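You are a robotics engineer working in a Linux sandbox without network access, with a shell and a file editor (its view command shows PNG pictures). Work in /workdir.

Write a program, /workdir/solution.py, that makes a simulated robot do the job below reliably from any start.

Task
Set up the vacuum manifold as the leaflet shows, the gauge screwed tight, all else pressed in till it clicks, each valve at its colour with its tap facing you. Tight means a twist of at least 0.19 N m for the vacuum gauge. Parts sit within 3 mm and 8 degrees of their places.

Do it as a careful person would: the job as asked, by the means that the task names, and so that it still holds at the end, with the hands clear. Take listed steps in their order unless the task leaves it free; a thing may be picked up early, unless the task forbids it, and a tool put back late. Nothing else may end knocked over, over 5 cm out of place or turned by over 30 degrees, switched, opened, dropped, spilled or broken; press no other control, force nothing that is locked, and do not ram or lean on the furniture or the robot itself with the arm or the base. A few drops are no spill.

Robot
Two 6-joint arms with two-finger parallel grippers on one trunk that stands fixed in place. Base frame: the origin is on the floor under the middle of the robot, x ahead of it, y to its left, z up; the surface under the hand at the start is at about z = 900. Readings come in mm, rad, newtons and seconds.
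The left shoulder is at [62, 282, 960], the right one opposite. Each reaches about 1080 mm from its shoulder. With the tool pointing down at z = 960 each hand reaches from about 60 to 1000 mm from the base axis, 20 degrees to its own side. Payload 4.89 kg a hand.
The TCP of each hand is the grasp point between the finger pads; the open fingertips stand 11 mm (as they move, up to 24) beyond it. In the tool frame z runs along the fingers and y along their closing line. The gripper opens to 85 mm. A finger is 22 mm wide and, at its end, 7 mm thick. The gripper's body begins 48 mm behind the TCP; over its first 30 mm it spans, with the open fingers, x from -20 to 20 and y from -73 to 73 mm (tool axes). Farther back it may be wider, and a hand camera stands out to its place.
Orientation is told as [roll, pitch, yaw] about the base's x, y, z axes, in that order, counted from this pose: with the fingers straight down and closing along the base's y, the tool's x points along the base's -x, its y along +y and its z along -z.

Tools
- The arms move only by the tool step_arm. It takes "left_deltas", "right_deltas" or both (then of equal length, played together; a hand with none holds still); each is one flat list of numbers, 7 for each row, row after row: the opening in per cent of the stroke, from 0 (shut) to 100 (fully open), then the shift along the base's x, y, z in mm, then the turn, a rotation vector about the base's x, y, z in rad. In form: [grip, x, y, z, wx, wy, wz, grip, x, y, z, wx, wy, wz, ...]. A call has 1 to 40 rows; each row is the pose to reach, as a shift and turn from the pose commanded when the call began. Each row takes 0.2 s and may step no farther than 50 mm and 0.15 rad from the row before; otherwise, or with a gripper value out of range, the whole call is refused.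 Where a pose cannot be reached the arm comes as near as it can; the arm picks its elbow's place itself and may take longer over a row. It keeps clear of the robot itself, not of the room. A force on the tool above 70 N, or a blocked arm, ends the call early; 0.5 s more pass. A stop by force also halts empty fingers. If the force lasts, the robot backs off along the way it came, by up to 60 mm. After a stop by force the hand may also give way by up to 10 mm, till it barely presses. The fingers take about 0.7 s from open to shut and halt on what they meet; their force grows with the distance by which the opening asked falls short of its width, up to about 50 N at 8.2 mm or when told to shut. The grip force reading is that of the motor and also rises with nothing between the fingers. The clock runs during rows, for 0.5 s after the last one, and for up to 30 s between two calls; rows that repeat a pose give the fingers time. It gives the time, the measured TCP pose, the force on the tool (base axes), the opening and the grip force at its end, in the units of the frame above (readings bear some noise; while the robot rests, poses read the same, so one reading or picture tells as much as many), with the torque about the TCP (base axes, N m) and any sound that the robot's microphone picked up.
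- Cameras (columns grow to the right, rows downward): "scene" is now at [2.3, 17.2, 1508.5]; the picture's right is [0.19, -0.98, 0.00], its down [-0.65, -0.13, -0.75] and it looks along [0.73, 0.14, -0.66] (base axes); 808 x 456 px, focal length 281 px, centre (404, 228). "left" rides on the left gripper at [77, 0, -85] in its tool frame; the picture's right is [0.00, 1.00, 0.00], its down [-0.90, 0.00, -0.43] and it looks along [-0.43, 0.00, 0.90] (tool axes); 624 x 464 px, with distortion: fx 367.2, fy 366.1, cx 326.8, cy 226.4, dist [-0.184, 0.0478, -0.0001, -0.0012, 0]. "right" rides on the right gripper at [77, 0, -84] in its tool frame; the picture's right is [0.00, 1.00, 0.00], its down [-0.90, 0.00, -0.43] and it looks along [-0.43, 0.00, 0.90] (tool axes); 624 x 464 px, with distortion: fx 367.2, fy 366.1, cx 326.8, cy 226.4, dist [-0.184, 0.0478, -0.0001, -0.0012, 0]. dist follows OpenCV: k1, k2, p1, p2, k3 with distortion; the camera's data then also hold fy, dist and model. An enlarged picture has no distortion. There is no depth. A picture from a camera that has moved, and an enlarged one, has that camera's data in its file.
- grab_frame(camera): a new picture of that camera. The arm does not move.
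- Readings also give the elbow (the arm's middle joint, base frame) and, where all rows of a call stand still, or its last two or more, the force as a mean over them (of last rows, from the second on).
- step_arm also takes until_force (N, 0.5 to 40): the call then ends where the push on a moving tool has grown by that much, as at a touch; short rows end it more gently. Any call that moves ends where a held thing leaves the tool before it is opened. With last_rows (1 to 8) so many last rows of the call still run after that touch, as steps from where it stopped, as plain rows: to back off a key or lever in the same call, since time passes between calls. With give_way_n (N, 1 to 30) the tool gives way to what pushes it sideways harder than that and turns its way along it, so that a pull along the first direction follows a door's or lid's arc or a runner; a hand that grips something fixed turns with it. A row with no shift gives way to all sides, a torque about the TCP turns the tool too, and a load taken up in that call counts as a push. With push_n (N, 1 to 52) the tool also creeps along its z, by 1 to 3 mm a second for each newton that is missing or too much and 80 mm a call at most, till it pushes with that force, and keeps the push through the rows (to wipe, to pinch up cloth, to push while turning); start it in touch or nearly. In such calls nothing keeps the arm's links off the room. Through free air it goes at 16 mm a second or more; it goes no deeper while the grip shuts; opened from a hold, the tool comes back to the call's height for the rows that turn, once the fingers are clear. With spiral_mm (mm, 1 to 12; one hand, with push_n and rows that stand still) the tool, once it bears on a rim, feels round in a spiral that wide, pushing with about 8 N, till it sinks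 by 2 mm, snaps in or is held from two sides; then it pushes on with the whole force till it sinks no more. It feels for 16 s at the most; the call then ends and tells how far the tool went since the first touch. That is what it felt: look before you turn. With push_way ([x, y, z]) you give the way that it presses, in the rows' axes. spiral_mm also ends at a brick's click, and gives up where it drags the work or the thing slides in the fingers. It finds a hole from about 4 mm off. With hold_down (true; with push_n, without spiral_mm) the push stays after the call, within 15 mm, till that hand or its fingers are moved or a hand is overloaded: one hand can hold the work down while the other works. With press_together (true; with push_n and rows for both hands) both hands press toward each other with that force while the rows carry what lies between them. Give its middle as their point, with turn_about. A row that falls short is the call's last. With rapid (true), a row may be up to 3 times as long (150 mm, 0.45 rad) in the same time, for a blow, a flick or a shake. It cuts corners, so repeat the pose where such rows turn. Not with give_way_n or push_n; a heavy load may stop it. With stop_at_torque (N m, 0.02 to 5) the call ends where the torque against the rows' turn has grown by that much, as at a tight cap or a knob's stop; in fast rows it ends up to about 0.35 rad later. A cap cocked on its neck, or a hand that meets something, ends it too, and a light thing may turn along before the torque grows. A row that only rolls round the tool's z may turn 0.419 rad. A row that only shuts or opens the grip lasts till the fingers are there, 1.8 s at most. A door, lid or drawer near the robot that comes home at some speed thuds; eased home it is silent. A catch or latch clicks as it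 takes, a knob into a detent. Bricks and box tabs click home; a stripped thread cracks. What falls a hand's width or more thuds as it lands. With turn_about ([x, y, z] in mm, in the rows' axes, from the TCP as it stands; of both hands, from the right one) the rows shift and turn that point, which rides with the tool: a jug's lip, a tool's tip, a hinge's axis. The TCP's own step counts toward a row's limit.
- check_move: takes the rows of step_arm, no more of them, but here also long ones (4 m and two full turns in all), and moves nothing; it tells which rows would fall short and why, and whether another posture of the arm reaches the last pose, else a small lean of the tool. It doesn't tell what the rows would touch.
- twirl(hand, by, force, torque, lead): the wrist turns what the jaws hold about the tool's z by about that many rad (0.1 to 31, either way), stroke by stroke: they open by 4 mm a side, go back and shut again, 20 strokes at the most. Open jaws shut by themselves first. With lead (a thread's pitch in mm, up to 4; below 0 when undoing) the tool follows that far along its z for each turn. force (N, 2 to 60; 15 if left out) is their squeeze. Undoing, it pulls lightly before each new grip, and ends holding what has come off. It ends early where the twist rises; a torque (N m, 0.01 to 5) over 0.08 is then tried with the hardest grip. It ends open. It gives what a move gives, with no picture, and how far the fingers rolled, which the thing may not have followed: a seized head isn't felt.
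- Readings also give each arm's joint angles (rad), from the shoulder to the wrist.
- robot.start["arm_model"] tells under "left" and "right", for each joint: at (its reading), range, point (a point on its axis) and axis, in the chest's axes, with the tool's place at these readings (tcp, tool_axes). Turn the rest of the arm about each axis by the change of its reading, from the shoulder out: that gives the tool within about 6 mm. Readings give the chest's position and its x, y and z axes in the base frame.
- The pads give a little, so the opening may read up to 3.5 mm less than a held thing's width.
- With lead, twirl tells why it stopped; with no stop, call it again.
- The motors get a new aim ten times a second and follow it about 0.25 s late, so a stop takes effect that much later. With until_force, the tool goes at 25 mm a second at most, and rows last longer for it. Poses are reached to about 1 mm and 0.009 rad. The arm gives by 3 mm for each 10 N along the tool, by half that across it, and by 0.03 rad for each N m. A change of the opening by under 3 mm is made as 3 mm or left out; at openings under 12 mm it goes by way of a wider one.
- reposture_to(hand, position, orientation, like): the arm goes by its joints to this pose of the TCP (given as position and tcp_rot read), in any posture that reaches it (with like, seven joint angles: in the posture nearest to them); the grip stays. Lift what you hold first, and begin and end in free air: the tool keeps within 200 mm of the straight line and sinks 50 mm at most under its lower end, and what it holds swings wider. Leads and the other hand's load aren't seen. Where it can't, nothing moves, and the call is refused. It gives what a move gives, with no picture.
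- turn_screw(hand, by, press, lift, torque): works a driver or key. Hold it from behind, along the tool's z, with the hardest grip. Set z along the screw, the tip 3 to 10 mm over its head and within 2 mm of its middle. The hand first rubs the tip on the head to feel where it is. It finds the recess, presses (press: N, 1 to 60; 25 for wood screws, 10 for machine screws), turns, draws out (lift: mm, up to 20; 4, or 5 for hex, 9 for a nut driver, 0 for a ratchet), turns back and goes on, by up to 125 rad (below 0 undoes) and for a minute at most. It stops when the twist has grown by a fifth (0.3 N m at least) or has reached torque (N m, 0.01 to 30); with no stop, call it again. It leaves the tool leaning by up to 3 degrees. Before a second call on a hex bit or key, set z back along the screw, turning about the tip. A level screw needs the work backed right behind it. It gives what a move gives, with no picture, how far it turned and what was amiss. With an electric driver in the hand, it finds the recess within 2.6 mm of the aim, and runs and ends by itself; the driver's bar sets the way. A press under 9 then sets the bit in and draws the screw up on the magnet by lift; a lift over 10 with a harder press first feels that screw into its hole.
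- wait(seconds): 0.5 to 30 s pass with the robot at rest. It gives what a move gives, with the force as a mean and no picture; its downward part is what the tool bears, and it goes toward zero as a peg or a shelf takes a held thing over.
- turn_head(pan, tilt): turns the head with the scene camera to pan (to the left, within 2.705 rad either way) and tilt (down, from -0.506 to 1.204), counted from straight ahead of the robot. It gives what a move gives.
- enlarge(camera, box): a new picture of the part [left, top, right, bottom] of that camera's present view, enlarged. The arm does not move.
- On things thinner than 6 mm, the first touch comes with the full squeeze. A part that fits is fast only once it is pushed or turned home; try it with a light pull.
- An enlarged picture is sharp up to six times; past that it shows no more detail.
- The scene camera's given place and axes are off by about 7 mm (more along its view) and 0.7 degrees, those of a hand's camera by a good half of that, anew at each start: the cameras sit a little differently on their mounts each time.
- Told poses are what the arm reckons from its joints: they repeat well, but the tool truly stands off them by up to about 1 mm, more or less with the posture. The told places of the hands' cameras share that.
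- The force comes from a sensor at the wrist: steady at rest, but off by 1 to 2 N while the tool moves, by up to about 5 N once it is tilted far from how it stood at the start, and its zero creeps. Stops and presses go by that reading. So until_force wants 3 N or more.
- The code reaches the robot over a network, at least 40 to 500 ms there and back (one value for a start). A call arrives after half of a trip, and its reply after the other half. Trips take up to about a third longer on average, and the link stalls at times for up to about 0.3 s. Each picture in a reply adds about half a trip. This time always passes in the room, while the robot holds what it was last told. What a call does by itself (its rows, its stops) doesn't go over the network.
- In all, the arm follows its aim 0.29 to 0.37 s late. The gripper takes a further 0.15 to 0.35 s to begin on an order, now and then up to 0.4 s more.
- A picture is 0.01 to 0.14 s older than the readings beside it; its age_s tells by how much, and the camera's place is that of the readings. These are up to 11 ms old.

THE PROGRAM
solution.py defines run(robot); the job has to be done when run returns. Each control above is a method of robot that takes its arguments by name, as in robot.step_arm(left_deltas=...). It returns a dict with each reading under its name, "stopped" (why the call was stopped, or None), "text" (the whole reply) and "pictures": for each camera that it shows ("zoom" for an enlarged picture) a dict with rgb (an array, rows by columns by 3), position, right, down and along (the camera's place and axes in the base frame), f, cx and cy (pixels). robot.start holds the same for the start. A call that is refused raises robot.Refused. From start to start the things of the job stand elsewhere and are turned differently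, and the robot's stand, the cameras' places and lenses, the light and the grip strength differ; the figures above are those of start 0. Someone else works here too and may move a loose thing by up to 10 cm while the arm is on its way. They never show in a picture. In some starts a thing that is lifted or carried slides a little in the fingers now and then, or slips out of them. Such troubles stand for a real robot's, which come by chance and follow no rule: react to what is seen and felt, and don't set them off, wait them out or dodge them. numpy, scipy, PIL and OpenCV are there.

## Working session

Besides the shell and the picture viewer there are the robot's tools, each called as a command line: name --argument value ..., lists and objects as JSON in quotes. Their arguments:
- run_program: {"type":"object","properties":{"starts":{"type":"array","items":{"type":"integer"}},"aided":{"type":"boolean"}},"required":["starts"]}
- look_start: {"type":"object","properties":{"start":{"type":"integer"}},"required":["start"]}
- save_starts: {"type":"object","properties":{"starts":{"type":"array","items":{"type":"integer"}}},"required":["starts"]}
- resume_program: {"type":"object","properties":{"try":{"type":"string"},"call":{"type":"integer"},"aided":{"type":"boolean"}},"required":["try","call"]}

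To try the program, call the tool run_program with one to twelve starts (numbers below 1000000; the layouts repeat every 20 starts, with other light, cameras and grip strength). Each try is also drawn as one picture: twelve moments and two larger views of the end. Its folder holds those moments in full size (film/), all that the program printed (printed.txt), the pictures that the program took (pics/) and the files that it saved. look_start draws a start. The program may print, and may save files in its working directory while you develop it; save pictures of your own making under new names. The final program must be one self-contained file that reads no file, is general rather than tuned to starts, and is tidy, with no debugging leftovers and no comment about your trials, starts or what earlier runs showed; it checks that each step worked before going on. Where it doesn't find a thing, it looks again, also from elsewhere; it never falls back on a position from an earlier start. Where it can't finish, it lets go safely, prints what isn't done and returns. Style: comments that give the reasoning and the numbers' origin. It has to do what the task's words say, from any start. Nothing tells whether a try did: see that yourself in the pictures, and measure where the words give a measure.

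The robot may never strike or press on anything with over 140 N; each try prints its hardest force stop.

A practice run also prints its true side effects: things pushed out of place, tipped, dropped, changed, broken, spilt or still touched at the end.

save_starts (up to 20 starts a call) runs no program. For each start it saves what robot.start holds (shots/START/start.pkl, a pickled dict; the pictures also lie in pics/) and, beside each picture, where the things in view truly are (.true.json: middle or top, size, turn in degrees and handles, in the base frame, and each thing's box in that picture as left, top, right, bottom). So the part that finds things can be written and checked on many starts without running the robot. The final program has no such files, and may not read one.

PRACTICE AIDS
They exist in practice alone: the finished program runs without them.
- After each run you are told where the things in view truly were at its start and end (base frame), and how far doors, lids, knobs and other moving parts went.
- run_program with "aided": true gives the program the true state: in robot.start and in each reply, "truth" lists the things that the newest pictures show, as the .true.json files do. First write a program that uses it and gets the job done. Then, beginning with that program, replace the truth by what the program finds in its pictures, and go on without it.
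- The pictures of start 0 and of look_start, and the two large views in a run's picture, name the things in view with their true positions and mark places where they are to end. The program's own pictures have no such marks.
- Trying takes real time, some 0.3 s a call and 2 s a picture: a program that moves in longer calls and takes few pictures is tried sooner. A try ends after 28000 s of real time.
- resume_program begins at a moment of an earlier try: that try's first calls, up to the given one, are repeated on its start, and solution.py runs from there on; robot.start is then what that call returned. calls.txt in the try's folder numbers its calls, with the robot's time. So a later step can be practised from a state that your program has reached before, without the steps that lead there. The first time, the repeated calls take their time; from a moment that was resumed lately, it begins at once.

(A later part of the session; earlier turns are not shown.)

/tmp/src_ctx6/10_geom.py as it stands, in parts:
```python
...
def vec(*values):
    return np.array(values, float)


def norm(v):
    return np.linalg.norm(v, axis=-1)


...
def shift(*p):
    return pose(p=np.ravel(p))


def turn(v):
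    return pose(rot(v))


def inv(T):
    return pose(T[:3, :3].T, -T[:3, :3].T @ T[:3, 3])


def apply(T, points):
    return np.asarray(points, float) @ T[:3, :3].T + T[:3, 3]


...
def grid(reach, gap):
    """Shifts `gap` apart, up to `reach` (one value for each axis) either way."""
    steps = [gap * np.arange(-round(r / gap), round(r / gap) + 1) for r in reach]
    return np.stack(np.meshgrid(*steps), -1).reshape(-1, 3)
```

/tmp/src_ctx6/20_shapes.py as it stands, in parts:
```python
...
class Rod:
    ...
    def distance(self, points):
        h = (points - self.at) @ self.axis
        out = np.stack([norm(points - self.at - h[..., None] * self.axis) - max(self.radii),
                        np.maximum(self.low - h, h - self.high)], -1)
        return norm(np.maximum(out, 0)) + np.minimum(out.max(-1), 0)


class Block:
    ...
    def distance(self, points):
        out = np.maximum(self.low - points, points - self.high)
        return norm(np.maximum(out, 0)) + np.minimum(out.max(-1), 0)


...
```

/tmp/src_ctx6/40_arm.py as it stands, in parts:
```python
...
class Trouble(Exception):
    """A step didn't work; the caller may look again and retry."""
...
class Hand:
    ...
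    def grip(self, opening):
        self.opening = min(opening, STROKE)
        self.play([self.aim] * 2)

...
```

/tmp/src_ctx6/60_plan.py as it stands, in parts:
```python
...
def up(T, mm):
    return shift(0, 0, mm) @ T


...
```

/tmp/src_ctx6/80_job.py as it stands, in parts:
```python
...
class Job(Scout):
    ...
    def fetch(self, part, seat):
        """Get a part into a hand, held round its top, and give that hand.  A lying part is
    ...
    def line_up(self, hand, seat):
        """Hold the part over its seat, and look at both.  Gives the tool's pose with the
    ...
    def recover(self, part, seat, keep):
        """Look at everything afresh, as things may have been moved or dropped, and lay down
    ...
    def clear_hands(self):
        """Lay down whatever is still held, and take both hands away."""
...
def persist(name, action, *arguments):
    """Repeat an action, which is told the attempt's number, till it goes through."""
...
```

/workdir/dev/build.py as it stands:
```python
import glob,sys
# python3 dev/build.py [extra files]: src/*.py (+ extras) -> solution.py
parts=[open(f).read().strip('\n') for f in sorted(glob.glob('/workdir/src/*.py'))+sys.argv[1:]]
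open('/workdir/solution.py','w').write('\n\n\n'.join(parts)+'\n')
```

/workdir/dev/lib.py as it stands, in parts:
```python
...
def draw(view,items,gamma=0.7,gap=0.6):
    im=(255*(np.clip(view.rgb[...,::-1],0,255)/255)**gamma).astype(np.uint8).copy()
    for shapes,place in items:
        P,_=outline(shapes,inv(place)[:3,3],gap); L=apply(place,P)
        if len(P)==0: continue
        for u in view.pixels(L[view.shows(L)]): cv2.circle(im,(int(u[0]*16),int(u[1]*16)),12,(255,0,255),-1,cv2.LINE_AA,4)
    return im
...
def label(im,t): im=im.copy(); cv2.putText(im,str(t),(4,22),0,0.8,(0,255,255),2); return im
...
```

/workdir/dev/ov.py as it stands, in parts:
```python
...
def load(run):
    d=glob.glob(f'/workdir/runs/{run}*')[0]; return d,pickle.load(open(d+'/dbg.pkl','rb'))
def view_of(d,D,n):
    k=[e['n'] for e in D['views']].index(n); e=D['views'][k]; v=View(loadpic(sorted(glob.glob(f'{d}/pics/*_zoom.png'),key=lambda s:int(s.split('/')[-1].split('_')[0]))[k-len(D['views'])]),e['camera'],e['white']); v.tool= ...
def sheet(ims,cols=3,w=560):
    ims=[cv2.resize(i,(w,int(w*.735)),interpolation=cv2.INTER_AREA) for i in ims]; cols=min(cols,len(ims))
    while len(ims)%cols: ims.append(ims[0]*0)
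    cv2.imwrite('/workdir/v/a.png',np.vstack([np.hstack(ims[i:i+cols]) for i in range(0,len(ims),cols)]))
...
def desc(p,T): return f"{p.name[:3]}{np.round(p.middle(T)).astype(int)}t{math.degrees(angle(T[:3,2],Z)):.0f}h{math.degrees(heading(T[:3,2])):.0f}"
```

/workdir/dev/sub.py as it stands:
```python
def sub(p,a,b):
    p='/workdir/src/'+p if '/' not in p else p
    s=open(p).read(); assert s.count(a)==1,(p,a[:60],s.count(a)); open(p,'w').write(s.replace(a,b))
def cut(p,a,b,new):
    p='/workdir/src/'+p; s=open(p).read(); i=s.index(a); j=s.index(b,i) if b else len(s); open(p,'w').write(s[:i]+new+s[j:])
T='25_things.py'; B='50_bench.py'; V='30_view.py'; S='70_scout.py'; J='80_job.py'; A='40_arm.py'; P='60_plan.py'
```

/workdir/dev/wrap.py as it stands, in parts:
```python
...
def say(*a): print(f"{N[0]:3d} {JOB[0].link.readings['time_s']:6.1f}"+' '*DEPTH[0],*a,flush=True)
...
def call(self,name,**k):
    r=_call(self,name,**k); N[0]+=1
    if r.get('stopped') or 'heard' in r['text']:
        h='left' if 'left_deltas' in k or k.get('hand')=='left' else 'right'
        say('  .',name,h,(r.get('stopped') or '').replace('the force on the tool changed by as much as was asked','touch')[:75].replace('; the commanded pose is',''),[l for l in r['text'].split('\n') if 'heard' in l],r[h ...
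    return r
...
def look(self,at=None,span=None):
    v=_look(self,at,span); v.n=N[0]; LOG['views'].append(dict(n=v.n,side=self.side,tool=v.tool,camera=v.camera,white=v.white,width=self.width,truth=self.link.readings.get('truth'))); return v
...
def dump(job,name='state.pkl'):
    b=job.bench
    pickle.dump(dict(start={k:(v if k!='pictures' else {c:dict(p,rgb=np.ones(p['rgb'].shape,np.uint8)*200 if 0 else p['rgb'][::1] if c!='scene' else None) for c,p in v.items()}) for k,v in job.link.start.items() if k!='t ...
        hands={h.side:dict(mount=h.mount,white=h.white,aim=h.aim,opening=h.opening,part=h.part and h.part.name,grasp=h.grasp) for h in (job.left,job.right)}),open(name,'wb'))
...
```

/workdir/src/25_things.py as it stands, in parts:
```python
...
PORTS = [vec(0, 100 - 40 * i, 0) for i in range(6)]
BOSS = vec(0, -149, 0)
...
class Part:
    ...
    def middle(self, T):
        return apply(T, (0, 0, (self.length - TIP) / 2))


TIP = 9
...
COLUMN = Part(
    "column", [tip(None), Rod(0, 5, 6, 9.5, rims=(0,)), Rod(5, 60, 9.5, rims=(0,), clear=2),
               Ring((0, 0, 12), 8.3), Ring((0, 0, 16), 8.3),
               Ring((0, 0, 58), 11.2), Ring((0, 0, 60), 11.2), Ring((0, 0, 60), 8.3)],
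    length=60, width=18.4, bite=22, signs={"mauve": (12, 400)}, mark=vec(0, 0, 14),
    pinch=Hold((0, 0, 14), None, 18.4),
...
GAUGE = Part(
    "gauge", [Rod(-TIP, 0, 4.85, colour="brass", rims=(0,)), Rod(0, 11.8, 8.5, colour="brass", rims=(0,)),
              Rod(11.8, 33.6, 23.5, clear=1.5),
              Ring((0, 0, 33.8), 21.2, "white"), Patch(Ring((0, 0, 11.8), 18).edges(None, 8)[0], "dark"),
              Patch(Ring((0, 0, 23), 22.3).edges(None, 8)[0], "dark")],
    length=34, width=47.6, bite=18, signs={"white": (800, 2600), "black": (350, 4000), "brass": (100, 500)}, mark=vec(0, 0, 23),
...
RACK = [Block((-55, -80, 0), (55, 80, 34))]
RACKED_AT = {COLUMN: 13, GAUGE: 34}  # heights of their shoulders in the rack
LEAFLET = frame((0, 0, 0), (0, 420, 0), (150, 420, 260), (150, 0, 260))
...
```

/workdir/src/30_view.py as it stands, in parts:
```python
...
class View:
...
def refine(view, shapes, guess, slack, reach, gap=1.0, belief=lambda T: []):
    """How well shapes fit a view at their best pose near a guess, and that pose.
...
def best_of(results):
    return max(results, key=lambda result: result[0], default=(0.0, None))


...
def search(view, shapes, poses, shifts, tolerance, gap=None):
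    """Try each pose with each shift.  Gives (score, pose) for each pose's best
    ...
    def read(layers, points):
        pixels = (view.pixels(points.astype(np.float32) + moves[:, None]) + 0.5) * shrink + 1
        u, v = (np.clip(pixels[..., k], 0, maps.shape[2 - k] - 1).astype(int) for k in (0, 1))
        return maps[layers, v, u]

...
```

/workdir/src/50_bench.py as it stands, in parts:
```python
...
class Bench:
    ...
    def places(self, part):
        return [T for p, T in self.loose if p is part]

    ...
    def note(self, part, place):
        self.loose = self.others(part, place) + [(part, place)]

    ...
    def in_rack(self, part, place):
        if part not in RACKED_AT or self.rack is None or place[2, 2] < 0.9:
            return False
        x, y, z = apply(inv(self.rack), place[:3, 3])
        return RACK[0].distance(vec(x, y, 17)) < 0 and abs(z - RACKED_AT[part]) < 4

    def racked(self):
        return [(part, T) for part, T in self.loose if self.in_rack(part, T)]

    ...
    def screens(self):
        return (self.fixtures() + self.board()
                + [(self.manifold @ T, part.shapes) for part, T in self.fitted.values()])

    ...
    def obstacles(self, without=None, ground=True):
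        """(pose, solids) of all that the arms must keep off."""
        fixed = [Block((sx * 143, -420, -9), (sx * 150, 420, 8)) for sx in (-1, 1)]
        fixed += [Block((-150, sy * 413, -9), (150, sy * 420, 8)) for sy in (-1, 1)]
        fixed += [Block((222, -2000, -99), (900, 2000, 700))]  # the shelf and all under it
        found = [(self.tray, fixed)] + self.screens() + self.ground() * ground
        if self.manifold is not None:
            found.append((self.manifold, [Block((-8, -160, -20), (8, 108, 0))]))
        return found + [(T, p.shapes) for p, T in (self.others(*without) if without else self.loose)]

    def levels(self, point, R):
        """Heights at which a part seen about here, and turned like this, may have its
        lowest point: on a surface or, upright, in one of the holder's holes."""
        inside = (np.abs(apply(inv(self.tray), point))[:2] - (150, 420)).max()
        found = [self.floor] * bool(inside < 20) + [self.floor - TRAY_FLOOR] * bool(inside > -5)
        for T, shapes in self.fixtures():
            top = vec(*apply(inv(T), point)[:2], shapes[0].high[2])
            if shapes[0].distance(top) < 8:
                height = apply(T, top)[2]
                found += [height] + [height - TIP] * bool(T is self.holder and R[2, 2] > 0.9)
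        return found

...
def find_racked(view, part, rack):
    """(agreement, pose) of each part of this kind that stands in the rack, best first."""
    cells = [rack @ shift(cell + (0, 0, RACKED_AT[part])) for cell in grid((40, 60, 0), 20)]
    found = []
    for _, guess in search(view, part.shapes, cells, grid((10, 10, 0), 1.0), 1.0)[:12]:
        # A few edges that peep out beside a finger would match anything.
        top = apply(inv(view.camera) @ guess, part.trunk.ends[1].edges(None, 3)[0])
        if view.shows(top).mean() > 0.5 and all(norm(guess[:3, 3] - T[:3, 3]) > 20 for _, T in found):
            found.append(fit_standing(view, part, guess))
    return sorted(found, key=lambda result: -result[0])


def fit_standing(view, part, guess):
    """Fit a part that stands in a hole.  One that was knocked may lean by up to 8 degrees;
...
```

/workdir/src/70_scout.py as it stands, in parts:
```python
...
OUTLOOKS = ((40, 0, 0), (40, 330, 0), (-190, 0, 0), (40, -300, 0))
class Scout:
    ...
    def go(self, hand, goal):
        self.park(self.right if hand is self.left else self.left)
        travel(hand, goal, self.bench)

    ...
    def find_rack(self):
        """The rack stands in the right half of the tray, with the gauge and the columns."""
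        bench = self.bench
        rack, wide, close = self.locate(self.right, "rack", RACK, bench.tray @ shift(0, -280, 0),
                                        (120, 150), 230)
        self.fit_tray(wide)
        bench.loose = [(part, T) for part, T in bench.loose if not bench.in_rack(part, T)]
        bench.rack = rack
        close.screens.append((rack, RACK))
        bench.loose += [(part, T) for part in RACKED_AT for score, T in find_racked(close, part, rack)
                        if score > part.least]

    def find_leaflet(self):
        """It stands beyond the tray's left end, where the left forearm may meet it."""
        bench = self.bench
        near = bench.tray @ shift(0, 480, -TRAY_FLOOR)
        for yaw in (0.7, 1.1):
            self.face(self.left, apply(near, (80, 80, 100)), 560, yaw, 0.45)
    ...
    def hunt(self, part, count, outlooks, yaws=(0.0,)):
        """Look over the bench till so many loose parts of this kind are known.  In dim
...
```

View /workdir/v/a.png

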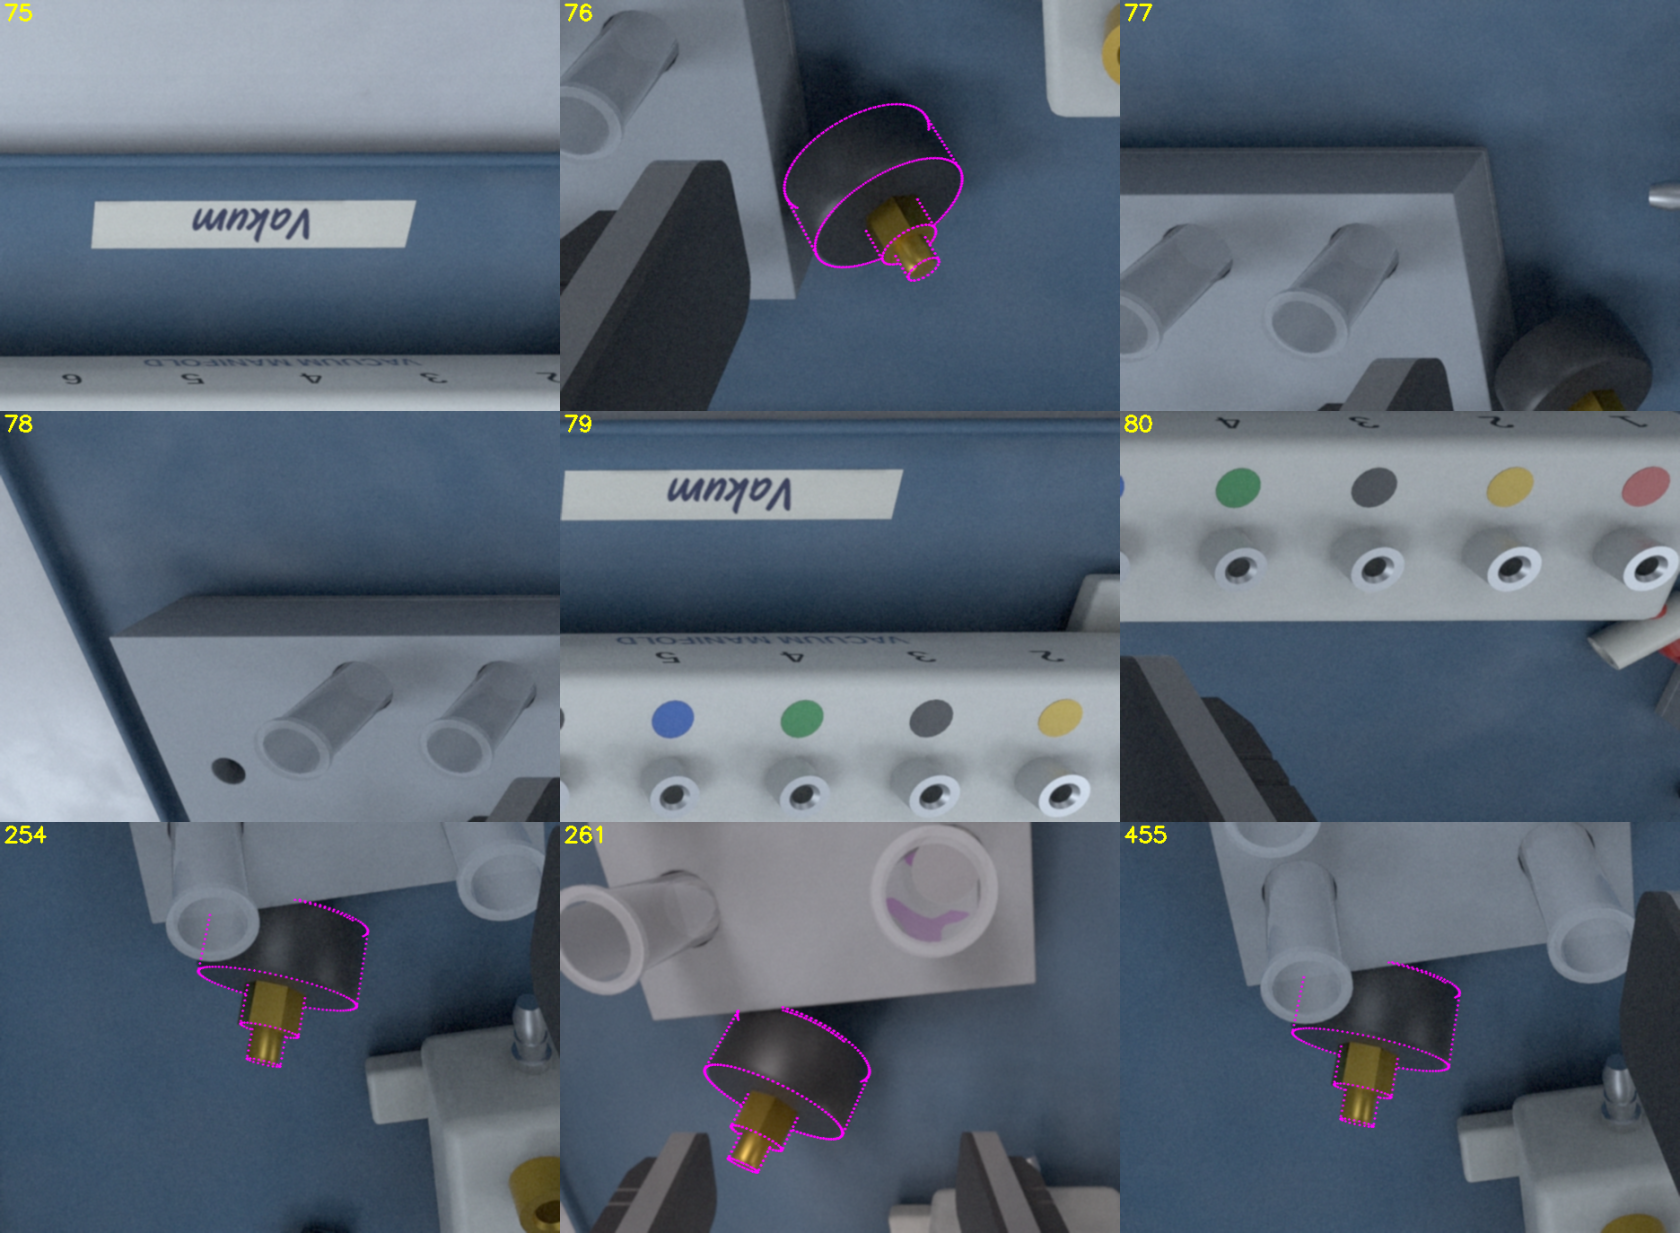

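```bash
cd /workdir && cat > /tmp/e7.py <<'E'
exec(open('/workdir/dev/sub.py').read())
sub(B,'''    return sorted(found, key=lambda result: -result[0])


def fit_standing''','''    return found


def find_wedged(view, hole):
    """(agreement, pose) of a column that has fallen back into a hole and stuck there askew:
    the more it leans, the less deep it gets."""
    poses = [hole @ turn(yaw * Z) @ turn(lean * Y) @ shift(0, 0, 28 * lean - 25)
             for yaw in YAWS for lean in np.arange(0.25, 0.8, 0.1)]
    return best_of(refine(view, COLUMN.shapes, guess, vec(2, 2, 2, 0.1, 0.1, 0.1), 3)
                   for _, guess in search(view, COLUMN.shapes, poses, grid((3, 3, 3), 1.5), 1.2)[:3])


def fit_standing''')
sub(B,'''    """(agreement, pose) of each part of this kind that stands in the rack, best first."""''','''    """(agreement, pose) of each part of this kind that may stand in the rack."""''')
sub(B,'''        if part not in RACKED_AT or self.rack is None or place[2, 2] < 0.9:
            return False
        x, y, z = apply(inv(self.rack), place[:3, 3])
        return RACK[0].distance(vec(x, y, 17)) < 0 and abs(z - RACKED_AT[part]) < 4
''','''        return (part in RACKED_AT and self.rack is not None and place[2, 2] > 0.65
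                and RACK[0].distance(apply(inv(self.rack) @ place, -TIP * Z)) < -4)
''')
sub(T,'''RACKED_AT = {''','''COLUMN_HOLES = [shift(x, y, 34) for x in (-35, 35) for y in (0, 50)]
RACKED_AT = {''')
sub(S,'''        bench.loose += [(part, T) for part in RACKED_AT for score, T in find_racked(close, part, rack)
                        if score > part.least]
''','''        bench.loose += [(part, T) for part in RACKED_AT for score, T in find_racked(close, part, rack)
                        if score > part.least]
        for hole in COLUMN_HOLES:
            if all(norm((rack @ hole - T)[:2, 3]) > 12 for _, T in bench.racked()):
                score, place = find_wedged(close, rack @ hole)
                if score > COLUMN.least:
                    bench.note(COLUMN, place)
''')
E
python3 /tmp/e7.py; cat > dev/t_wedge.py <<'E'
import sys; A_=sys.argv[1:]; sys.argv=['x']
exec(open('/workdir/dev/ov.py').read())
ims=[]
for a in A_:
    if not a.isdigit(): d,D=load(a); continue
    n=int(a); v=view_of(d,D,n); rack=[f for f in D['fits'] if f['n']==n and f['name']=='rack'][-1]['T']; v.screens.append((rack,RACK)); t=time.time()
    F=[find_wedged(v,rack@h) for h in COLUMN_HOLES]; print(n,f'{time.time()-t:.1f}s',[f"{s:.2f} "+desc(COLUMN,T) for s,T in F],[f'{s:.2f}' for s,T in find_racked(v,COLUMN,rack) if s>.25])
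    ims.append(label(draw(v,[(COLUMN.shapes,inv(v.camera)@T) for s,T in F if s>.3],gap=2),n))
sheet(ims[:4],2,700)
E
python3 dev/t_wedge.py 028_start0 503 572 657 027_start2 1233 2091 027_start0 425 022_start13 349
```

```text
503 2.4s ['0.24 col[ 620 -188  941]t15h-179', '0.54 col[ 616 -132  952]t38h136', '0.23 col[ 688 -189  946]t27h179', '0.21 col[ 687 -140  947]t28h-166'] ['0.60']
572 2.4s ['0.30 col[ 621 -190  946]t25h167', '0.47 col[ 617 -131  949]t37h138', '0.21 col[ 686 -189  949]t28h179', '0.15 col[ 685 -141  949]t39h-166'] []
657 2.4s ['0.14 col[ 620 -189  944]t26h-179', '0.55 col[ 616 -132  952]t39h135', '0.20 col[ 683 -188  952]t37h-179', '0.17 col[ 682 -141  952]t38h-164'] []
1233 2.0s ['0.47 col[ 774 -189  943]t10h-170', '0.49 col[ 774 -140  942]t12h-145', '0.23 col[ 837 -190  947]t28h179', '0.17 col[ 834 -141  949]t37h-164'] ['0.50', '0.51']
2091 2.4s ['0.52 col[ 771 -191  941]t13h-38', '0.48 col[ 774 -140  941]t13h-148', '0.23 col[ 836 -189  946]t28h179', '0.23 col[ 836 -141  946]t27h-167'] ['0.50', '0.56']
425 2.4s ['0.25 col[ 618 -190  944]t15h159', '0.50 col[ 621 -140  941]t14h36', '0.23 col[ 685 -191  948]t32h167', '0.21 col[ 687 -141  946]t28h-167'] ['0.58', '0.55']
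349 2.2s ['0.29 col[ 819 -191  946]t25h168', '0.52 col[ 821 -142  941]t13h-18', '0.43 col[ 892 -192  950]t12h173', '0.40 col[ 894 -141  949]t13h-174'] ['0.70', '0.64', '0.56']
```

View /workdir/v/a.png

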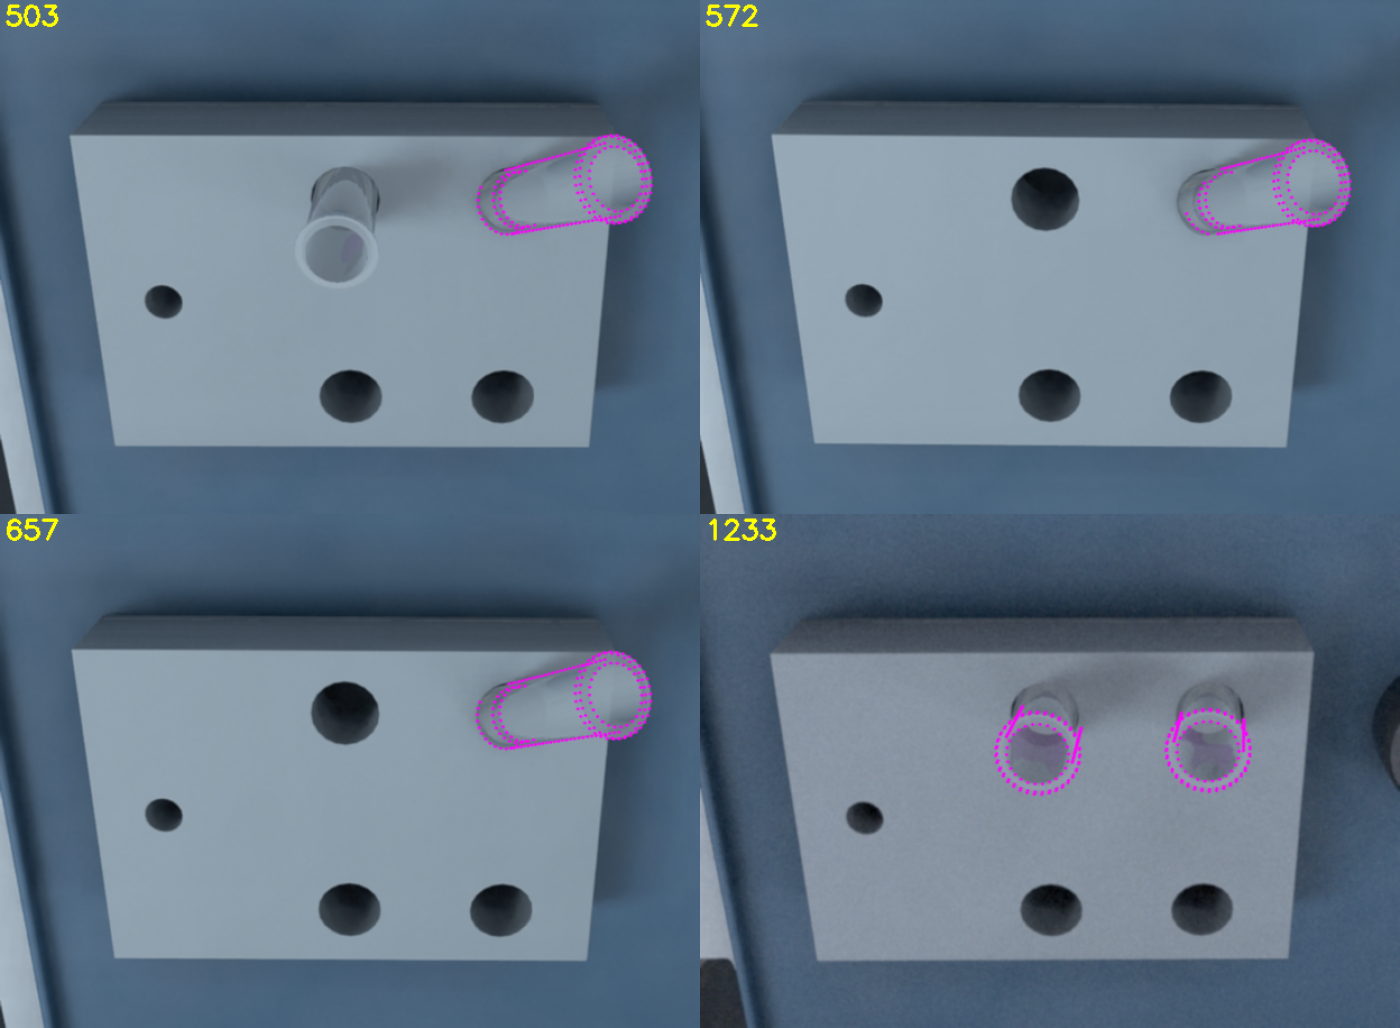

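```bash
cd /workdir && cat > /tmp/e8.py <<'E'
exec(open('/workdir/dev/sub.py').read())
sub(B,'''        return (part in RACKED_AT and self.rack is not None and place[2, 2] > 0.65
                and RACK[0].distance(apply(inv(self.rack) @ place, -TIP * Z)) < -4)
''','''        if part not in RACKED_AT or self.rack is None or place[2, 2] < 0.65:
            return False
        x, y, z = apply(inv(self.rack) @ place, -TIP * Z)
        return RACK[0].distance(vec(x, y, 17)) < 0 and z < RACK[0].high[2] - 4
''')
E
python3 /tmp/e8.py; cat > dev/x10.py <<'E'
# drop loop: my own fingers let go of the gauge / a column between rack and seat; then fetch it again
def main(robot):
    j=Job(robot); b=j.bench; rng=np.random.default_rng(int(robot.start['pictures']['left']['rgb'].sum())%1000)
    persist('look',j.get_ready)
    for part,seat,times in ((COLUMN,up(shift(PORTS[3]),32),3),(GAUGE,shift(BOSS),3)):
        hand=j.fetch(part,seat); origin=hand.aim@hand.grasp; rest=[T for T in b.places(part) if b.in_rack(part,T)]
        def seek(p):
            mine=lambda:[T for T in b.places(p) if all(norm(p.middle(T)-p.middle(R))>12 for R in rest)]
            for yaws in ((0.0,),(-1.4,1.4)):
                if not mine(): j.hunt(p,len(b.places(p))+1,OUTLOOKS,yaws)
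            if not mine(): raise Trouble('not found')
            return mine()
        j.seek=seek
        for k in range(times):
            t=0 if k==0 else rng.uniform(0,1); goal=b.manifold@seat
            p=origin[:3,3]*(1-t)+t*(goal[:3,3]+30*Z)+rng.normal(0,3 if k==0 else 6,3)*(1,1,0); p[2]=max(p[2],origin[2,3]-8 if k==0 else b.floor+110)
            here=hand.aim@hand.grasp
            j.go(hand,shift(p-here[:3,3])@hand.aim); hand.grip(hand.width+14); j.link.call('wait',seconds=1.5)
            v=hand.look(); t0=j.link.readings['time_s']; n0=N[0]
            tr=[(x['centre'],x['tilt']) for x in j.link.readings.get('truth') or [] if part.name in x['name'] and 'holder' not in x['name'] and all(norm(part.middle(R)-x['centre'])>12 for R in rest)]
            for attempt in (1,2,3):
                try:
                    dump(j,f's{N[0]}.pkl'); j.recover(part,seat,attempt%2); hand=next((h for h in (j.left,j.right) if h.part),None) or j.fetch(part,seat); j.line_up(hand,seat); break
                except Trouble as e: say('retry',e)
            else: attempt=0
            say('!! DROP',part.name,k,tr,'ok' if attempt else 'FAILED',attempt,round(j.link.readings['time_s']-t0),'s')
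            if not attempt: break
        del j.seek; j.clear_hands()
E
python3 dev/build.py dev/wrap.py dev/x10.py; sed -i 's/\[-6:\]))/[-7:]))/' dev/wrap.py
```

```text
(no output)
```

run_program --starts '[0,2,8,13]' --aided true

```text
start 0: the program ran to its end; ended at 1251 s after 533 calls; force stops 0; side effects: none; picture: runs/029_start0/film.png
truly, at the start (base frame, mm): vacuum gauge middle [657.0, -248.0, 950.0], turned -90.0 degrees; luer stopper middle [635.0, 515.0, 911.0], turned 25.0 degrees; luer stopper middle [709.0, 73.0, 911.0], turned -106.0 degrees; red luer valve middle [661.0, 306.0, 912.0], turned -45.0 degrees; yellow luer valve middle [617.0, 465.0, 931.0], turned -90.0 degrees; green luer valve middle [687.0, 465.0, 931.0], turned -90.0 degrees; blue luer valve middle [557.0, 349.0, 912.0], turned 72.0 degrees; binding column middle [622.0, -140.0, 942.0], turned -90.0 degrees; binding column middle [622.0, -190.0, 942.0], turned -90.0 degrees; binding column middle [692.0, -140.0, 942.0], turned -90.0 degrees; binding column middle [692.0, -190.0, 942.0], turned -90.0 degrees; vacuum manifold middle [607.0, 108.0, 934.0], turned -90.0 degrees; valve holder middle [657.0, 410.0, 912.0], turned -90.0 degrees; manifold tray middle [657.0, 110.0, 906.0], turned -90.0 degrees
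truly, at the end (base frame, mm): vacuum gauge middle [429.0, 75.0, 921.0], turned 50.0 degrees; luer stopper middle [634.0, 516.0, 911.0], turned 120.0 degrees; luer stopper middle [722.0, 70.0, 911.0], turned -16.0 degrees; red luer valve middle [661.0, 306.0, 912.0], turned -45.0 degrees; yellow luer valve middle [617.0, 465.0, 931.0], turned -90.0 degrees; green luer valve middle [687.0, 465.0, 931.0], turned -90.0 degrees; blue luer valve middle [557.0, 349.0, 912.0], turned 72.0 degrees; binding column middle [432.0, 0.0, 935.0], turned -78.0 degrees; binding column middle [620.0, -190.0, 942.0], turned -90.0 degrees; binding column middle [692.0, -140.0, 942.0], turned -90.0 degrees; binding column middle [693.0, -190.0, 943.0], turned -88.0 degrees; valve holder middle [657.0, 410.0, 912.0], turned -90.0 degrees; column holder middle [657.0, -190.0, 921.0], turned -90.0 degrees; vacuum manifold middle [607.0, 108.0, 934.0], turned -90.0 degrees
truly, parts that move: rear unit fourth drawer slides from 0 (shut) to 300 (open) mm: 0 at the start, 0 to 0 on the way, 0 at the end; film box flap turns from 0 (shut) to 120 (open) degrees: 16 at the start, 16 to 16 on the way, 16 at the end
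137  308.9   !! the column isn't where it was
191  426.9 !! DROP column 1 [([693.0, 77.0, 913.0], 90)] ok 2 239 s
267  617.9 !! DROP column 2 [([527.0, 86.0, 913.0], 90)] ok 1 183 s
320  735.8 !! DROP gauge 0 [([657.0, -248.0, 950.0], 0)] ok 1 68 s
487 1142.5 !! DROP gauge 1 [([660.0, -191.0, 962.0], 91)] ok 1 398 s
524 1220.6 !! DROP gauge 2 [([657.0, -179.0, 959.0], 0)] ok 1 69 s
cpu 337

start 2: the program ran to its end; ended at 1882 s after 929 calls; force stops 0; side effects: none; picture: runs/029_start2/film.png
truly, at the start (base frame, mm): vacuum gauge middle [807.0, -248.0, 950.0], turned -90.0 degrees; luer stopper middle [897.0, 372.0, 911.0], turned 74.0 degrees; luer stopper middle [835.0, 73.0, 911.0], turned -40.0 degrees; red luer valve middle [819.0, 316.0, 912.0], turned -135.0 degrees; yellow luer valve middle [679.0, 452.0, 912.0], turned -21.0 degrees; green luer valve middle [814.0, 505.0, 912.0], turned -112.0 degrees; blue luer valve middle [728.0, 367.0, 912.0], turned 83.0 degrees; binding column middle [772.0, -140.0, 942.0], turned -90.0 degrees; binding column middle [772.0, -190.0, 942.0], turned -90.0 degrees; binding column middle [842.0, -140.0, 942.0], turned -90.0 degrees; binding column middle [842.0, -190.0, 942.0], turned -90.0 degrees; column holder middle [807.0, -190.0, 921.0], turned -90.0 degrees; vacuum manifold middle [757.0, 108.0, 934.0], turned -90.0 degrees
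truly, at the end (base frame, mm): vacuum gauge middle [551.0, -8.0, 921.0], turned -138.0 degrees; luer stopper middle [899.0, 373.0, 911.0], turned 14.0 degrees; luer stopper middle [834.0, 72.0, 911.0], turned -117.0 degrees; red luer valve middle [819.0, 316.0, 912.0], turned -135.0 degrees; yellow luer valve middle [679.0, 452.0, 912.0], turned -21.0 degrees; green luer valve middle [814.0, 505.0, 912.0], turned -112.0 degrees; blue luer valve middle [728.0, 367.0, 912.0], turned 83.0 degrees; binding column middle [596.0, 19.0, 909.0], turned -131.0 degrees; binding column middle [770.0, -191.0, 942.0], turned -90.0 degrees; binding column middle [844.0, -139.0, 942.0], turned -89.0 degrees; binding column middle [844.0, -191.0, 942.0], turned -90.0 degrees
truly, parts that move: rear unit fourth drawer slides from 0 (shut) to 300 (open) mm: 0 at the start, 0 to 0 on the way, 0 at the end; film box flap turns from 0 (shut) to 120 (open) degrees: 16 at the start, 16 to 16 on the way, 16 at the end
742 1482.8 !! DROP column 1 [([673.0, 139.0, 919.0], 100)] FAILED 0 1304 s
790 1577.2 !! DROP gauge 0 [([808.0, -248.0, 950.0], 0)] ok 1 68 s
843 1692.7   !! the gauge isn't where it was
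867 1744.5   !! the gauge isn't where it was
928 1873.6   !! the gauge isn't where it was
928 1873.6 !! DROP gauge 1 [([837.0, -160.0, 962.0], 91)] FAILED 0 290 s
cpu 1158

start 8: the program ran to its end; ended at 916 s after 439 calls; force stops 0; side effects: none; picture: runs/029_start8/film.png
truly, at the start (base frame, mm): vacuum gauge middle [807.0, -248.0, 950.0], turned -90.0 degrees; luer stopper middle [857.0, 87.0, 911.0], turned -112.0 degrees; luer stopper middle [786.0, 504.0, 911.0], turned 64.0 degrees; red luer valve middle [835.0, 305.0, 912.0], turned -52.0 degrees; yellow luer valve middle [695.0, 453.0, 912.0], turned -91.0 degrees; green luer valve middle [880.0, 438.0, 912.0], turned 177.0 degrees; blue luer valve middle [729.0, 300.0, 912.0], turned 33.0 degrees; binding column middle [772.0, -140.0, 942.0], turned -90.0 degrees; binding column middle [772.0, -190.0, 942.0], turned -90.0 degrees; binding column middle [842.0, -140.0, 942.0], turned -90.0 degrees; binding column middle [842.0, -190.0, 942.0], turned -90.0 degrees; vacuum manifold middle [757.0, 108.0, 934.0], turned -90.0 degrees
truly, at the end (base frame, mm): vacuum gauge middle [583.0, 81.0, 922.0], turned 99.0 degrees; luer stopper middle [857.0, 87.0, 911.0], turned -112.0 degrees; luer stopper middle [786.0, 504.0, 911.0], turned 64.0 degrees; red luer valve middle [835.0, 305.0, 912.0], turned -52.0 degrees; yellow luer valve middle [695.0, 453.0, 912.0], turned -91.0 degrees; green luer valve middle [880.0, 438.0, 912.0], turned 177.0 degrees; blue luer valve middle [729.0, 300.0, 912.0], turned 33.0 degrees; binding column middle [583.0, 1.0, 935.0], turned 111.0 degrees; binding column middle [772.0, -191.0, 942.0], turned -90.0 degrees; binding column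 middle [842.0, -140.0, 942.0], turned -90.0 degrees; binding column middle [842.0, -190.0, 942.0], turned -90.0 degrees
truly, parts that move: rear unit fourth drawer slides from 0 (shut) to 300 (open) mm: 0 at the start, 0 to 0 on the way, 0 at the end; film box flap turns from 0 (shut) to 120 (open) degrees: 16 at the start, 16 to 16 on the way, 16 at the end
133  225.8 !! DROP column 1 [([775.0, -53.0, 938.0], 0)] ok 1 80 s
216  403.7 !! DROP column 2 [([835.0, 69.0, 913.0], 90)] ok 1 172 s
275  556.0   !! the right arm was stopped: stopped in row 6 (right hand): the held thing left the tool; the commanded po
326  650.4 !! DROP gauge 0 [([809.0, -246.0, 955.0], 48)] ok 2 207 s
362  714.4 !! DROP gauge 1 [([780.0, -124.0, 959.0], 0)] ok 1 58 s
430  893.4 !! DROP gauge 2 [([813.0, -90.0, 921.0], 48)] ok 1 173 s
cpu 318

start 13: the program ran to its end; ended at 611 s after 264 calls; force stops 0; side effects: vac column1 is still touched; picture: runs/029_start13/film.png
truly, at the start (base frame, mm): vacuum gauge middle [857.0, -248.0, 950.0], turned -90.0 degrees; luer stopper middle [969.0, 200.0, 911.0], turned -9.0 degrees; luer stopper middle [737.0, 435.0, 911.0], turned 53.0 degrees; red luer valve middle [982.0, 395.0, 912.0], turned 134.0 degrees; yellow luer valve middle [831.0, 511.0, 915.0], turned -63.0 degrees; green luer valve middle [884.0, 562.0, 908.0], turned 91.0 degrees; blue luer valve middle [817.0, 410.0, 931.0], turned -90.0 degrees; binding column middle [822.0, -140.0, 942.0], turned -90.0 degrees; binding column middle [822.0, -190.0, 942.0], turned -90.0 degrees; binding column middle [892.0, -140.0, 942.0], turned -90.0 degrees; binding column middle [892.0, -190.0, 942.0], turned -90.0 degrees
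truly, at the end (base frame, mm): vacuum gauge middle [857.0, -248.0, 950.0], turned -90.0 degrees; luer stopper middle [970.0, 201.0, 911.0], turned 33.0 degrees; luer stopper middle [737.0, 436.0, 911.0], turned 65.0 degrees; red luer valve middle [982.0, 395.0, 912.0], turned 134.0 degrees; yellow luer valve middle [831.0, 511.0, 915.0], turned -63.0 degrees; green luer valve middle [884.0, 562.0, 908.0], turned 91.0 degrees; blue luer valve middle [817.0, 410.0, 931.0], turned -90.0 degrees; binding column middle [775.0, -33.0, 1039.0], turned -8.0 degrees; binding column middle [822.0, -190.0, 942.0], turned -90.0 degrees; binding column middle [892.0, -140.0, 942.0], turned -90.0 degrees; binding column middle [892.0, -190.0, 942.0], turned -90.0 degrees; vacuum manifold middle [807.0, 108.0, 934.0], turned -90.0 degrees; column holder middle [857.0, -190.0, 921.0], turned -90.0 degrees; manifold tray middle [857.0, 110.0, 906.0], turned -90.0 degrees
truly, parts that move: rear unit fourth drawer slides from 0 (shut) to 300 (open) mm: 0 at the start, 0 to 0 on the way, 0 at the end; film box flap turns from 0 (shut) to 120 (open) degrees: 16 at the start, 16 to 16 on the way, 16 at the end
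 84  179.9 !! DROP column 0 [([821.0, -140.0, 943.0], 2)] ok 1 68 s
193  444.1   !! the right hand met something on its way
221  506.5   !! the right hand met something on its way
263  606.9 !! DROP column 1 [([839.0, -55.0, 913.0], 90)] ok 3 419 s
cpu 186
```

```bash
cd /workdir && grep -h "DROP" runs/029*/log.txt | cut -c1-110; echo; tail -12 runs/029_start13/log.txt | cut -c1-160; echo; awk '$1>=100 && $1<=225' runs/029_start13/log.txt | grep -E "!!|take |grasp (left|right) c|touch|spot 0.[4-9].*col|shut|lay_down" | cut -c1-190; echo; awk '$1>=790' runs/029_start2/log.txt | grep -E "!!|take |grasp (left|right) c|touch|spot.*gau|shut|lay_down|find_again" | cut -c1-150
```

```text
 83  180.0 !! DROP column 0 [([623.0, -142.0, 942.0], 8)] ok 1 66 s
191  426.9 !! DROP column 1 [([693.0, 77.0, 913.0], 90)] ok 2 239 s
267  617.9 !! DROP column 2 [([527.0, 86.0, 913.0], 90)] ok 1 183 s
320  735.8 !! DROP gauge 0 [([657.0, -248.0, 950.0], 0)] ok 1 68 s
487 1142.5 !! DROP gauge 1 [([660.0, -191.0, 962.0], 91)] ok 1 398 s
524 1220.6 !! DROP gauge 2 [([657.0, -179.0, 959.0], 0)] ok 1 69 s
 84  179.9 !! DROP column 0 [([821.0, -140.0, 943.0], 2)] ok 1 68 s
263  606.9 !! DROP column 1 [([839.0, -55.0, 913.0], 90)] ok 3 419 s
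 84  173.0 !! DROP column 0 [([771.0, -141.0, 943.0], 6)] ok 1 74 s
742 1482.8 !! DROP column 1 [([673.0, 139.0, 919.0], 100)] FAILED 0 1304 s
790 1577.2 !! DROP gauge 0 [([808.0, -248.0, 950.0], 0)] ok 1 68 s
928 1873.6 !! DROP gauge 1 [([837.0, -160.0, 962.0], 91)] FAILED 0 290 s
 82  139.5 !! DROP column 0 [([773.0, -142.0, 942.0], 9)] ok 1 56 s
133  225.8 !! DROP column 1 [([775.0, -53.0, 938.0], 0)] ok 1 80 s
216  403.7 !! DROP column 2 [([835.0, 69.0, 913.0], 90)] ok 1 172 s
326  650.4 !! DROP gauge 0 [([809.0, -246.0, 955.0], 48)] ok 2 207 s
362  714.4 !! DROP gauge 1 [([780.0, -124.0, 959.0], 0)] ok 1 58 s
430  893.4 !! DROP gauge 2 [([813.0, -90.0, 921.0], 48)] ok 1 173 s

  File "solution.py", line 2118, in main
    j.go(hand,shift(p-here[:3,3])@hand.aim); hand.grip(hand.width+14); j.link.call('wait',seconds=1.5)
    ~~~~^^^^^^^^^^^^^^^^^^^^^^^^^^^^^^^^^^^
  File "solution.py", line 1327, in go
    travel(hand, goal, self.bench)
    ~~~~~~^^^^^^^^^^^^^^^^^^^^^^^^
  File "solution.py", line 1212, in travel
    return hand.move(*stops)
           ~~~~~~~~~^^^^^^^^
  File "solution.py", line 856, in move
    raise Trouble(f"the {self.side} arm fell short of its goal")
<run_path>.Trouble: the left arm fell short of its goal

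186  412.8    spot 0.66 col[839 -56 913]t90
186  412.8    grasp right c0.52 w18.4 lean0 yaw136 [833.69 -50.89 932.24] 0.0s
186  412.8  take right column  
186  412.8     grasp right c0.52 w18.4 lean0 yaw136 [833.69 -50.89 932.24] 0.0s
189  436.3     grasp right c0.33 w18.4 lean0 yaw136 [833.64 -50.47 932.41] 0.0s
191  440.6     . step_arm right stopped in row 3 (right hand): touch; the commanded pose now lies on the ro [] [834.2, -50.4, 975.6] [0.3, -0.2, 1.7]
193  444.1   !! the right hand met something on its way
213  479.2    grasp right c0.61 w18.4 lean0 yaw136 [833.64 -50.47 932.41] 0.0s
213  479.2  take right column  
213  479.2     grasp right c0.61 w18.4 lean0 yaw136 [833.64 -50.47 932.41] 0.0s
217  498.4     grasp right c0.55 w18.4 lean0 yaw136 [833.52 -50.34 932.51] 0.0s
219  503.0     . step_arm right stopped in row 3 (right hand): touch; the commanded pose now lies on the ro [] [833.8, -50.7, 975.5] [-0.1, -0.3, 1.4]
221  506.5   !! the right hand met something on its way

790 1577.2 !! DROP gauge 0 [([808.0, -248.0, 950.0], 0)] ok 1 68 s
795 1585.5    shut right 0.0 47.9 [-1.8 -1.   0.2]
822 1637.5    spot 0.49 gau[ 837 -160  961]t91
828 1637.5    grasp left c1.57 w47.6 lean33 yaw-71 [ 836.24 -167.16  976.25] 2.2s
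828 1637.5  take left gauge  
828 1637.5     grasp left c1.57 w47.6 lean33 yaw-71 [ 836.24 -167.16  976.25] 2.2s
831 1662.1     grasp left c1.44 w47.6 lean33 yaw-70 [ 836.7  -167.86  976.16] 1.7s
835 1676.7     shut left 47.4 57.9 [-1.3 -1.   0.8]
836 1679.0  lay_down left
839 1687.2     . step_arm left stopped in row 7 (left hand): touch; the commanded pose now lies on the row [] [580.7, -8.1, 957.2] [-0.9, -0.8, 1.4]
843 1692.7     spot 0.49 gau[595 -50 922]t178
843 1692.7     spot 0.49 gau[595 -50 922]t178
843 1692.7   !! the gauge isn't where it was
864 1721.2    grasp left c0.10 w47.6 lean2 yaw-15 [594.36 -49.82 926.36] 0.0s
864 1721.2  take left gauge  
864 1721.2     grasp left c0.10 w47.6 lean2 yaw-15 [594.36 -49.82 926.36] 0.0s
867 1744.5   !! the gauge isn't where it was
895 1792.5    spot 0.53 gau[509 -29 921]t180
895 1792.5    spot 0.62 gau[509 -29 922]t177
899 1792.5    grasp left c0.03 w47.6 lean0 yaw15 [509.28 -28.57 926.95] 0.0s
899 1792.5  take left gauge  
899 1792.5     grasp left c0.03 w47.6 lean0 yaw15 [509.28 -28.57 926.95] 0.0s
903 1815.9     spot 0.48 gau[508 -29 920]t179
903 1815.9     spot 0.46 gau[508 -29 920]t179
903 1815.9     grasp left c0.00 w47.6 lean0 yaw15 [508.38 -28.54 925.01] 0.0s
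907 1827.6     shut left 47.7 59.2 [-0.1 -0.8  0.3]
908 1829.9  lay_down left
915 1845.2    grasp left c0.00 w47.6 lean0 yaw15 [571.79  -1.92 938.7 ] 0.0s
915 1845.2  take left gauge  
915 1845.2     grasp left c0.00 w47.6 lean0 yaw15 [571.79  -1.92 938.7 ] 0.0s
917 1849.6     grasp left c0.00 w47.6 lean0 yaw15 [571.79  -1.92 938.7 ] 0.0s
921 1860.0     shut left 48.0 58.3 [ 0.4 -0.7  2.9]
922 1862.3  lay_down left
924 1867.9     . step_arm left stopped in row 13 (left hand): touch; the commanded pose now lies on the ro [] [578.8, 0.1, 940.6] [1.0, -0.8, 2.2]
928 1873.6     spot 0.54 gau[551  -8 921]t180
928 1873.6     spot 0.54 gau[551  -8 921]t180
928 1873.6   !! the gauge isn't where it was
928 1873.6 !! DROP gauge 1 [([837.0, -160.0, 962.0], 91)] FAILED 0 290 s
```

```bash
cd /workdir && awk '$1>=86 && $1<=742' runs/029_start2/log.txt | grep -E "!!|take |grasp (left|right) c|touch|spot 0.(3[5-9]|[4-9]).*col|shut|lay_down|find_again" | cut -c1-150 | head -40
```

```text
 89  180.4    shut right 0.0 48.8 [-0.4  0.1  0.7]
123  239.3    spot 0.42 col[673 140 917]t76
123  239.3    spot 0.58 col[673 139 918]t100
143  239.3    grasp right c1.34 w18.4 lean15 yaw149 [661.29 146.02 940.5 ] 0.1s
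143  239.3    grasp left c0.25 w18.4 lean0 yaw-31 [661.2  146.07 939.67] 0.1s
143  239.3  take left column  
143  239.3     grasp left c0.25 w18.4 lean0 yaw-31 [661.2  146.07 939.67] 0.1s
146  316.2     spot 0.39 col[674 138 917]t97
146  316.2     grasp left c0.20 w18.4 lean0 yaw-31 [660.89 146.28 939.83] 0.2s
150  327.7     shut left 18.9 59.6 [-0.1  0.   0.1]
151  330.0  lay_down left
158  344.7     spot 0.35 col[582  -2 908]t90
158  344.7     spot 0.35 col[582  -2 908]t90
158  344.7   !! the column isn't where it was
198  401.8    spot 0.36 col[667  85 914]t88
209  437.6    spot 0.38 col[581  -2 909]t90
267  553.0    spot 0.37 col[581  -2 909]t90
267  553.0    spot 0.37 col[581  -2 909]t90
295  625.1    spot 0.38 col[582  -2 909]t90
297  627.6    spot 0.37 col[582  -2 909]t90
366  747.5    spot 0.37 col[581  -2 909]t90
366  747.5    spot 0.37 col[581  -2 909]t90
400  850.9    spot 0.37 col[582  -2 909]t90
402  853.3    spot 0.36 col[582  -2 909]t90
432  883.3    spot 0.48 col[582  -1 909]t89
448  911.6    spot 0.48 col[581  -2 909]t90
448  911.6    grasp right c0.23 w18.4 lean0 yaw150 [571.46   3.6  927.83] 0.0s
448  911.6  take right column  
448  911.6     grasp right c0.23 w18.4 lean0 yaw150 [571.46   3.6  927.83] 0.0s
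451  921.3     spot 0.37 col[581  -2 909]t90
451  921.3   !! the column isn't where it was
487  980.3    spot 0.38 col[666  87 916]t95
491  980.3    spot 0.35 col[668  86 914]t88
491  980.3    spot 0.38 col[666  87 916]t95
491  980.3    spot 0.35 col[668  86 914]t88
550 1098.8    spot 0.37 col[581  -2 909]t90
550 1098.8    spot 0.37 col[581  -2 909]t90
584 1200.5    spot 0.37 col[582  -2 909]t90
586 1202.9    spot 0.38 col[582  -2 909]t90
664 1337.3    spot 0.37 col[581  -2 909]t90
```

```bash
cd /workdir && python3 dev/ov.py 029_start13 186 189 029_start2 158 432; awk '$1>=222 && $1<=263' runs/029_start13/log.txt | grep -E "!!|take |grasp (left|right)|touch|shut|lay_down" | cut -c1-190; grep -E "^(18[7-9]|19[0-3])\b" runs/029_start13/calls.txt | cut -c1-250
```

```text
241  541.5    grasp right c0.80 w18.4 lean0 yaw136 [836.03 -52.77 932.51] 0.0s
241  541.5  take right column  
241  541.5     grasp right c0.80 w18.4 lean0 yaw136 [836.03 -52.77 932.51] 0.0s
245  559.8     grasp right c0.56 w18.4 lean0 yaw136 [836.02 -52.77 932.55] 0.1s
249  570.4     shut right 18.8 47.7 [ 2.2 -1.2  1.8]
257  595.5     shut left 18.8 47.3 [-1.8  0.2 -1.8]
263  606.9 !! DROP column 1 [([839.0, -55.0, 913.0], 90)] ok 3 419 s
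187 434.4 s step_arm
188 436.3 s step_arm
189 436.7 s enlarge
190 439.0 s step_arm
191 440.6 s step_arm
192 442.4 s step_arm
193 444.1 s step_arm
```

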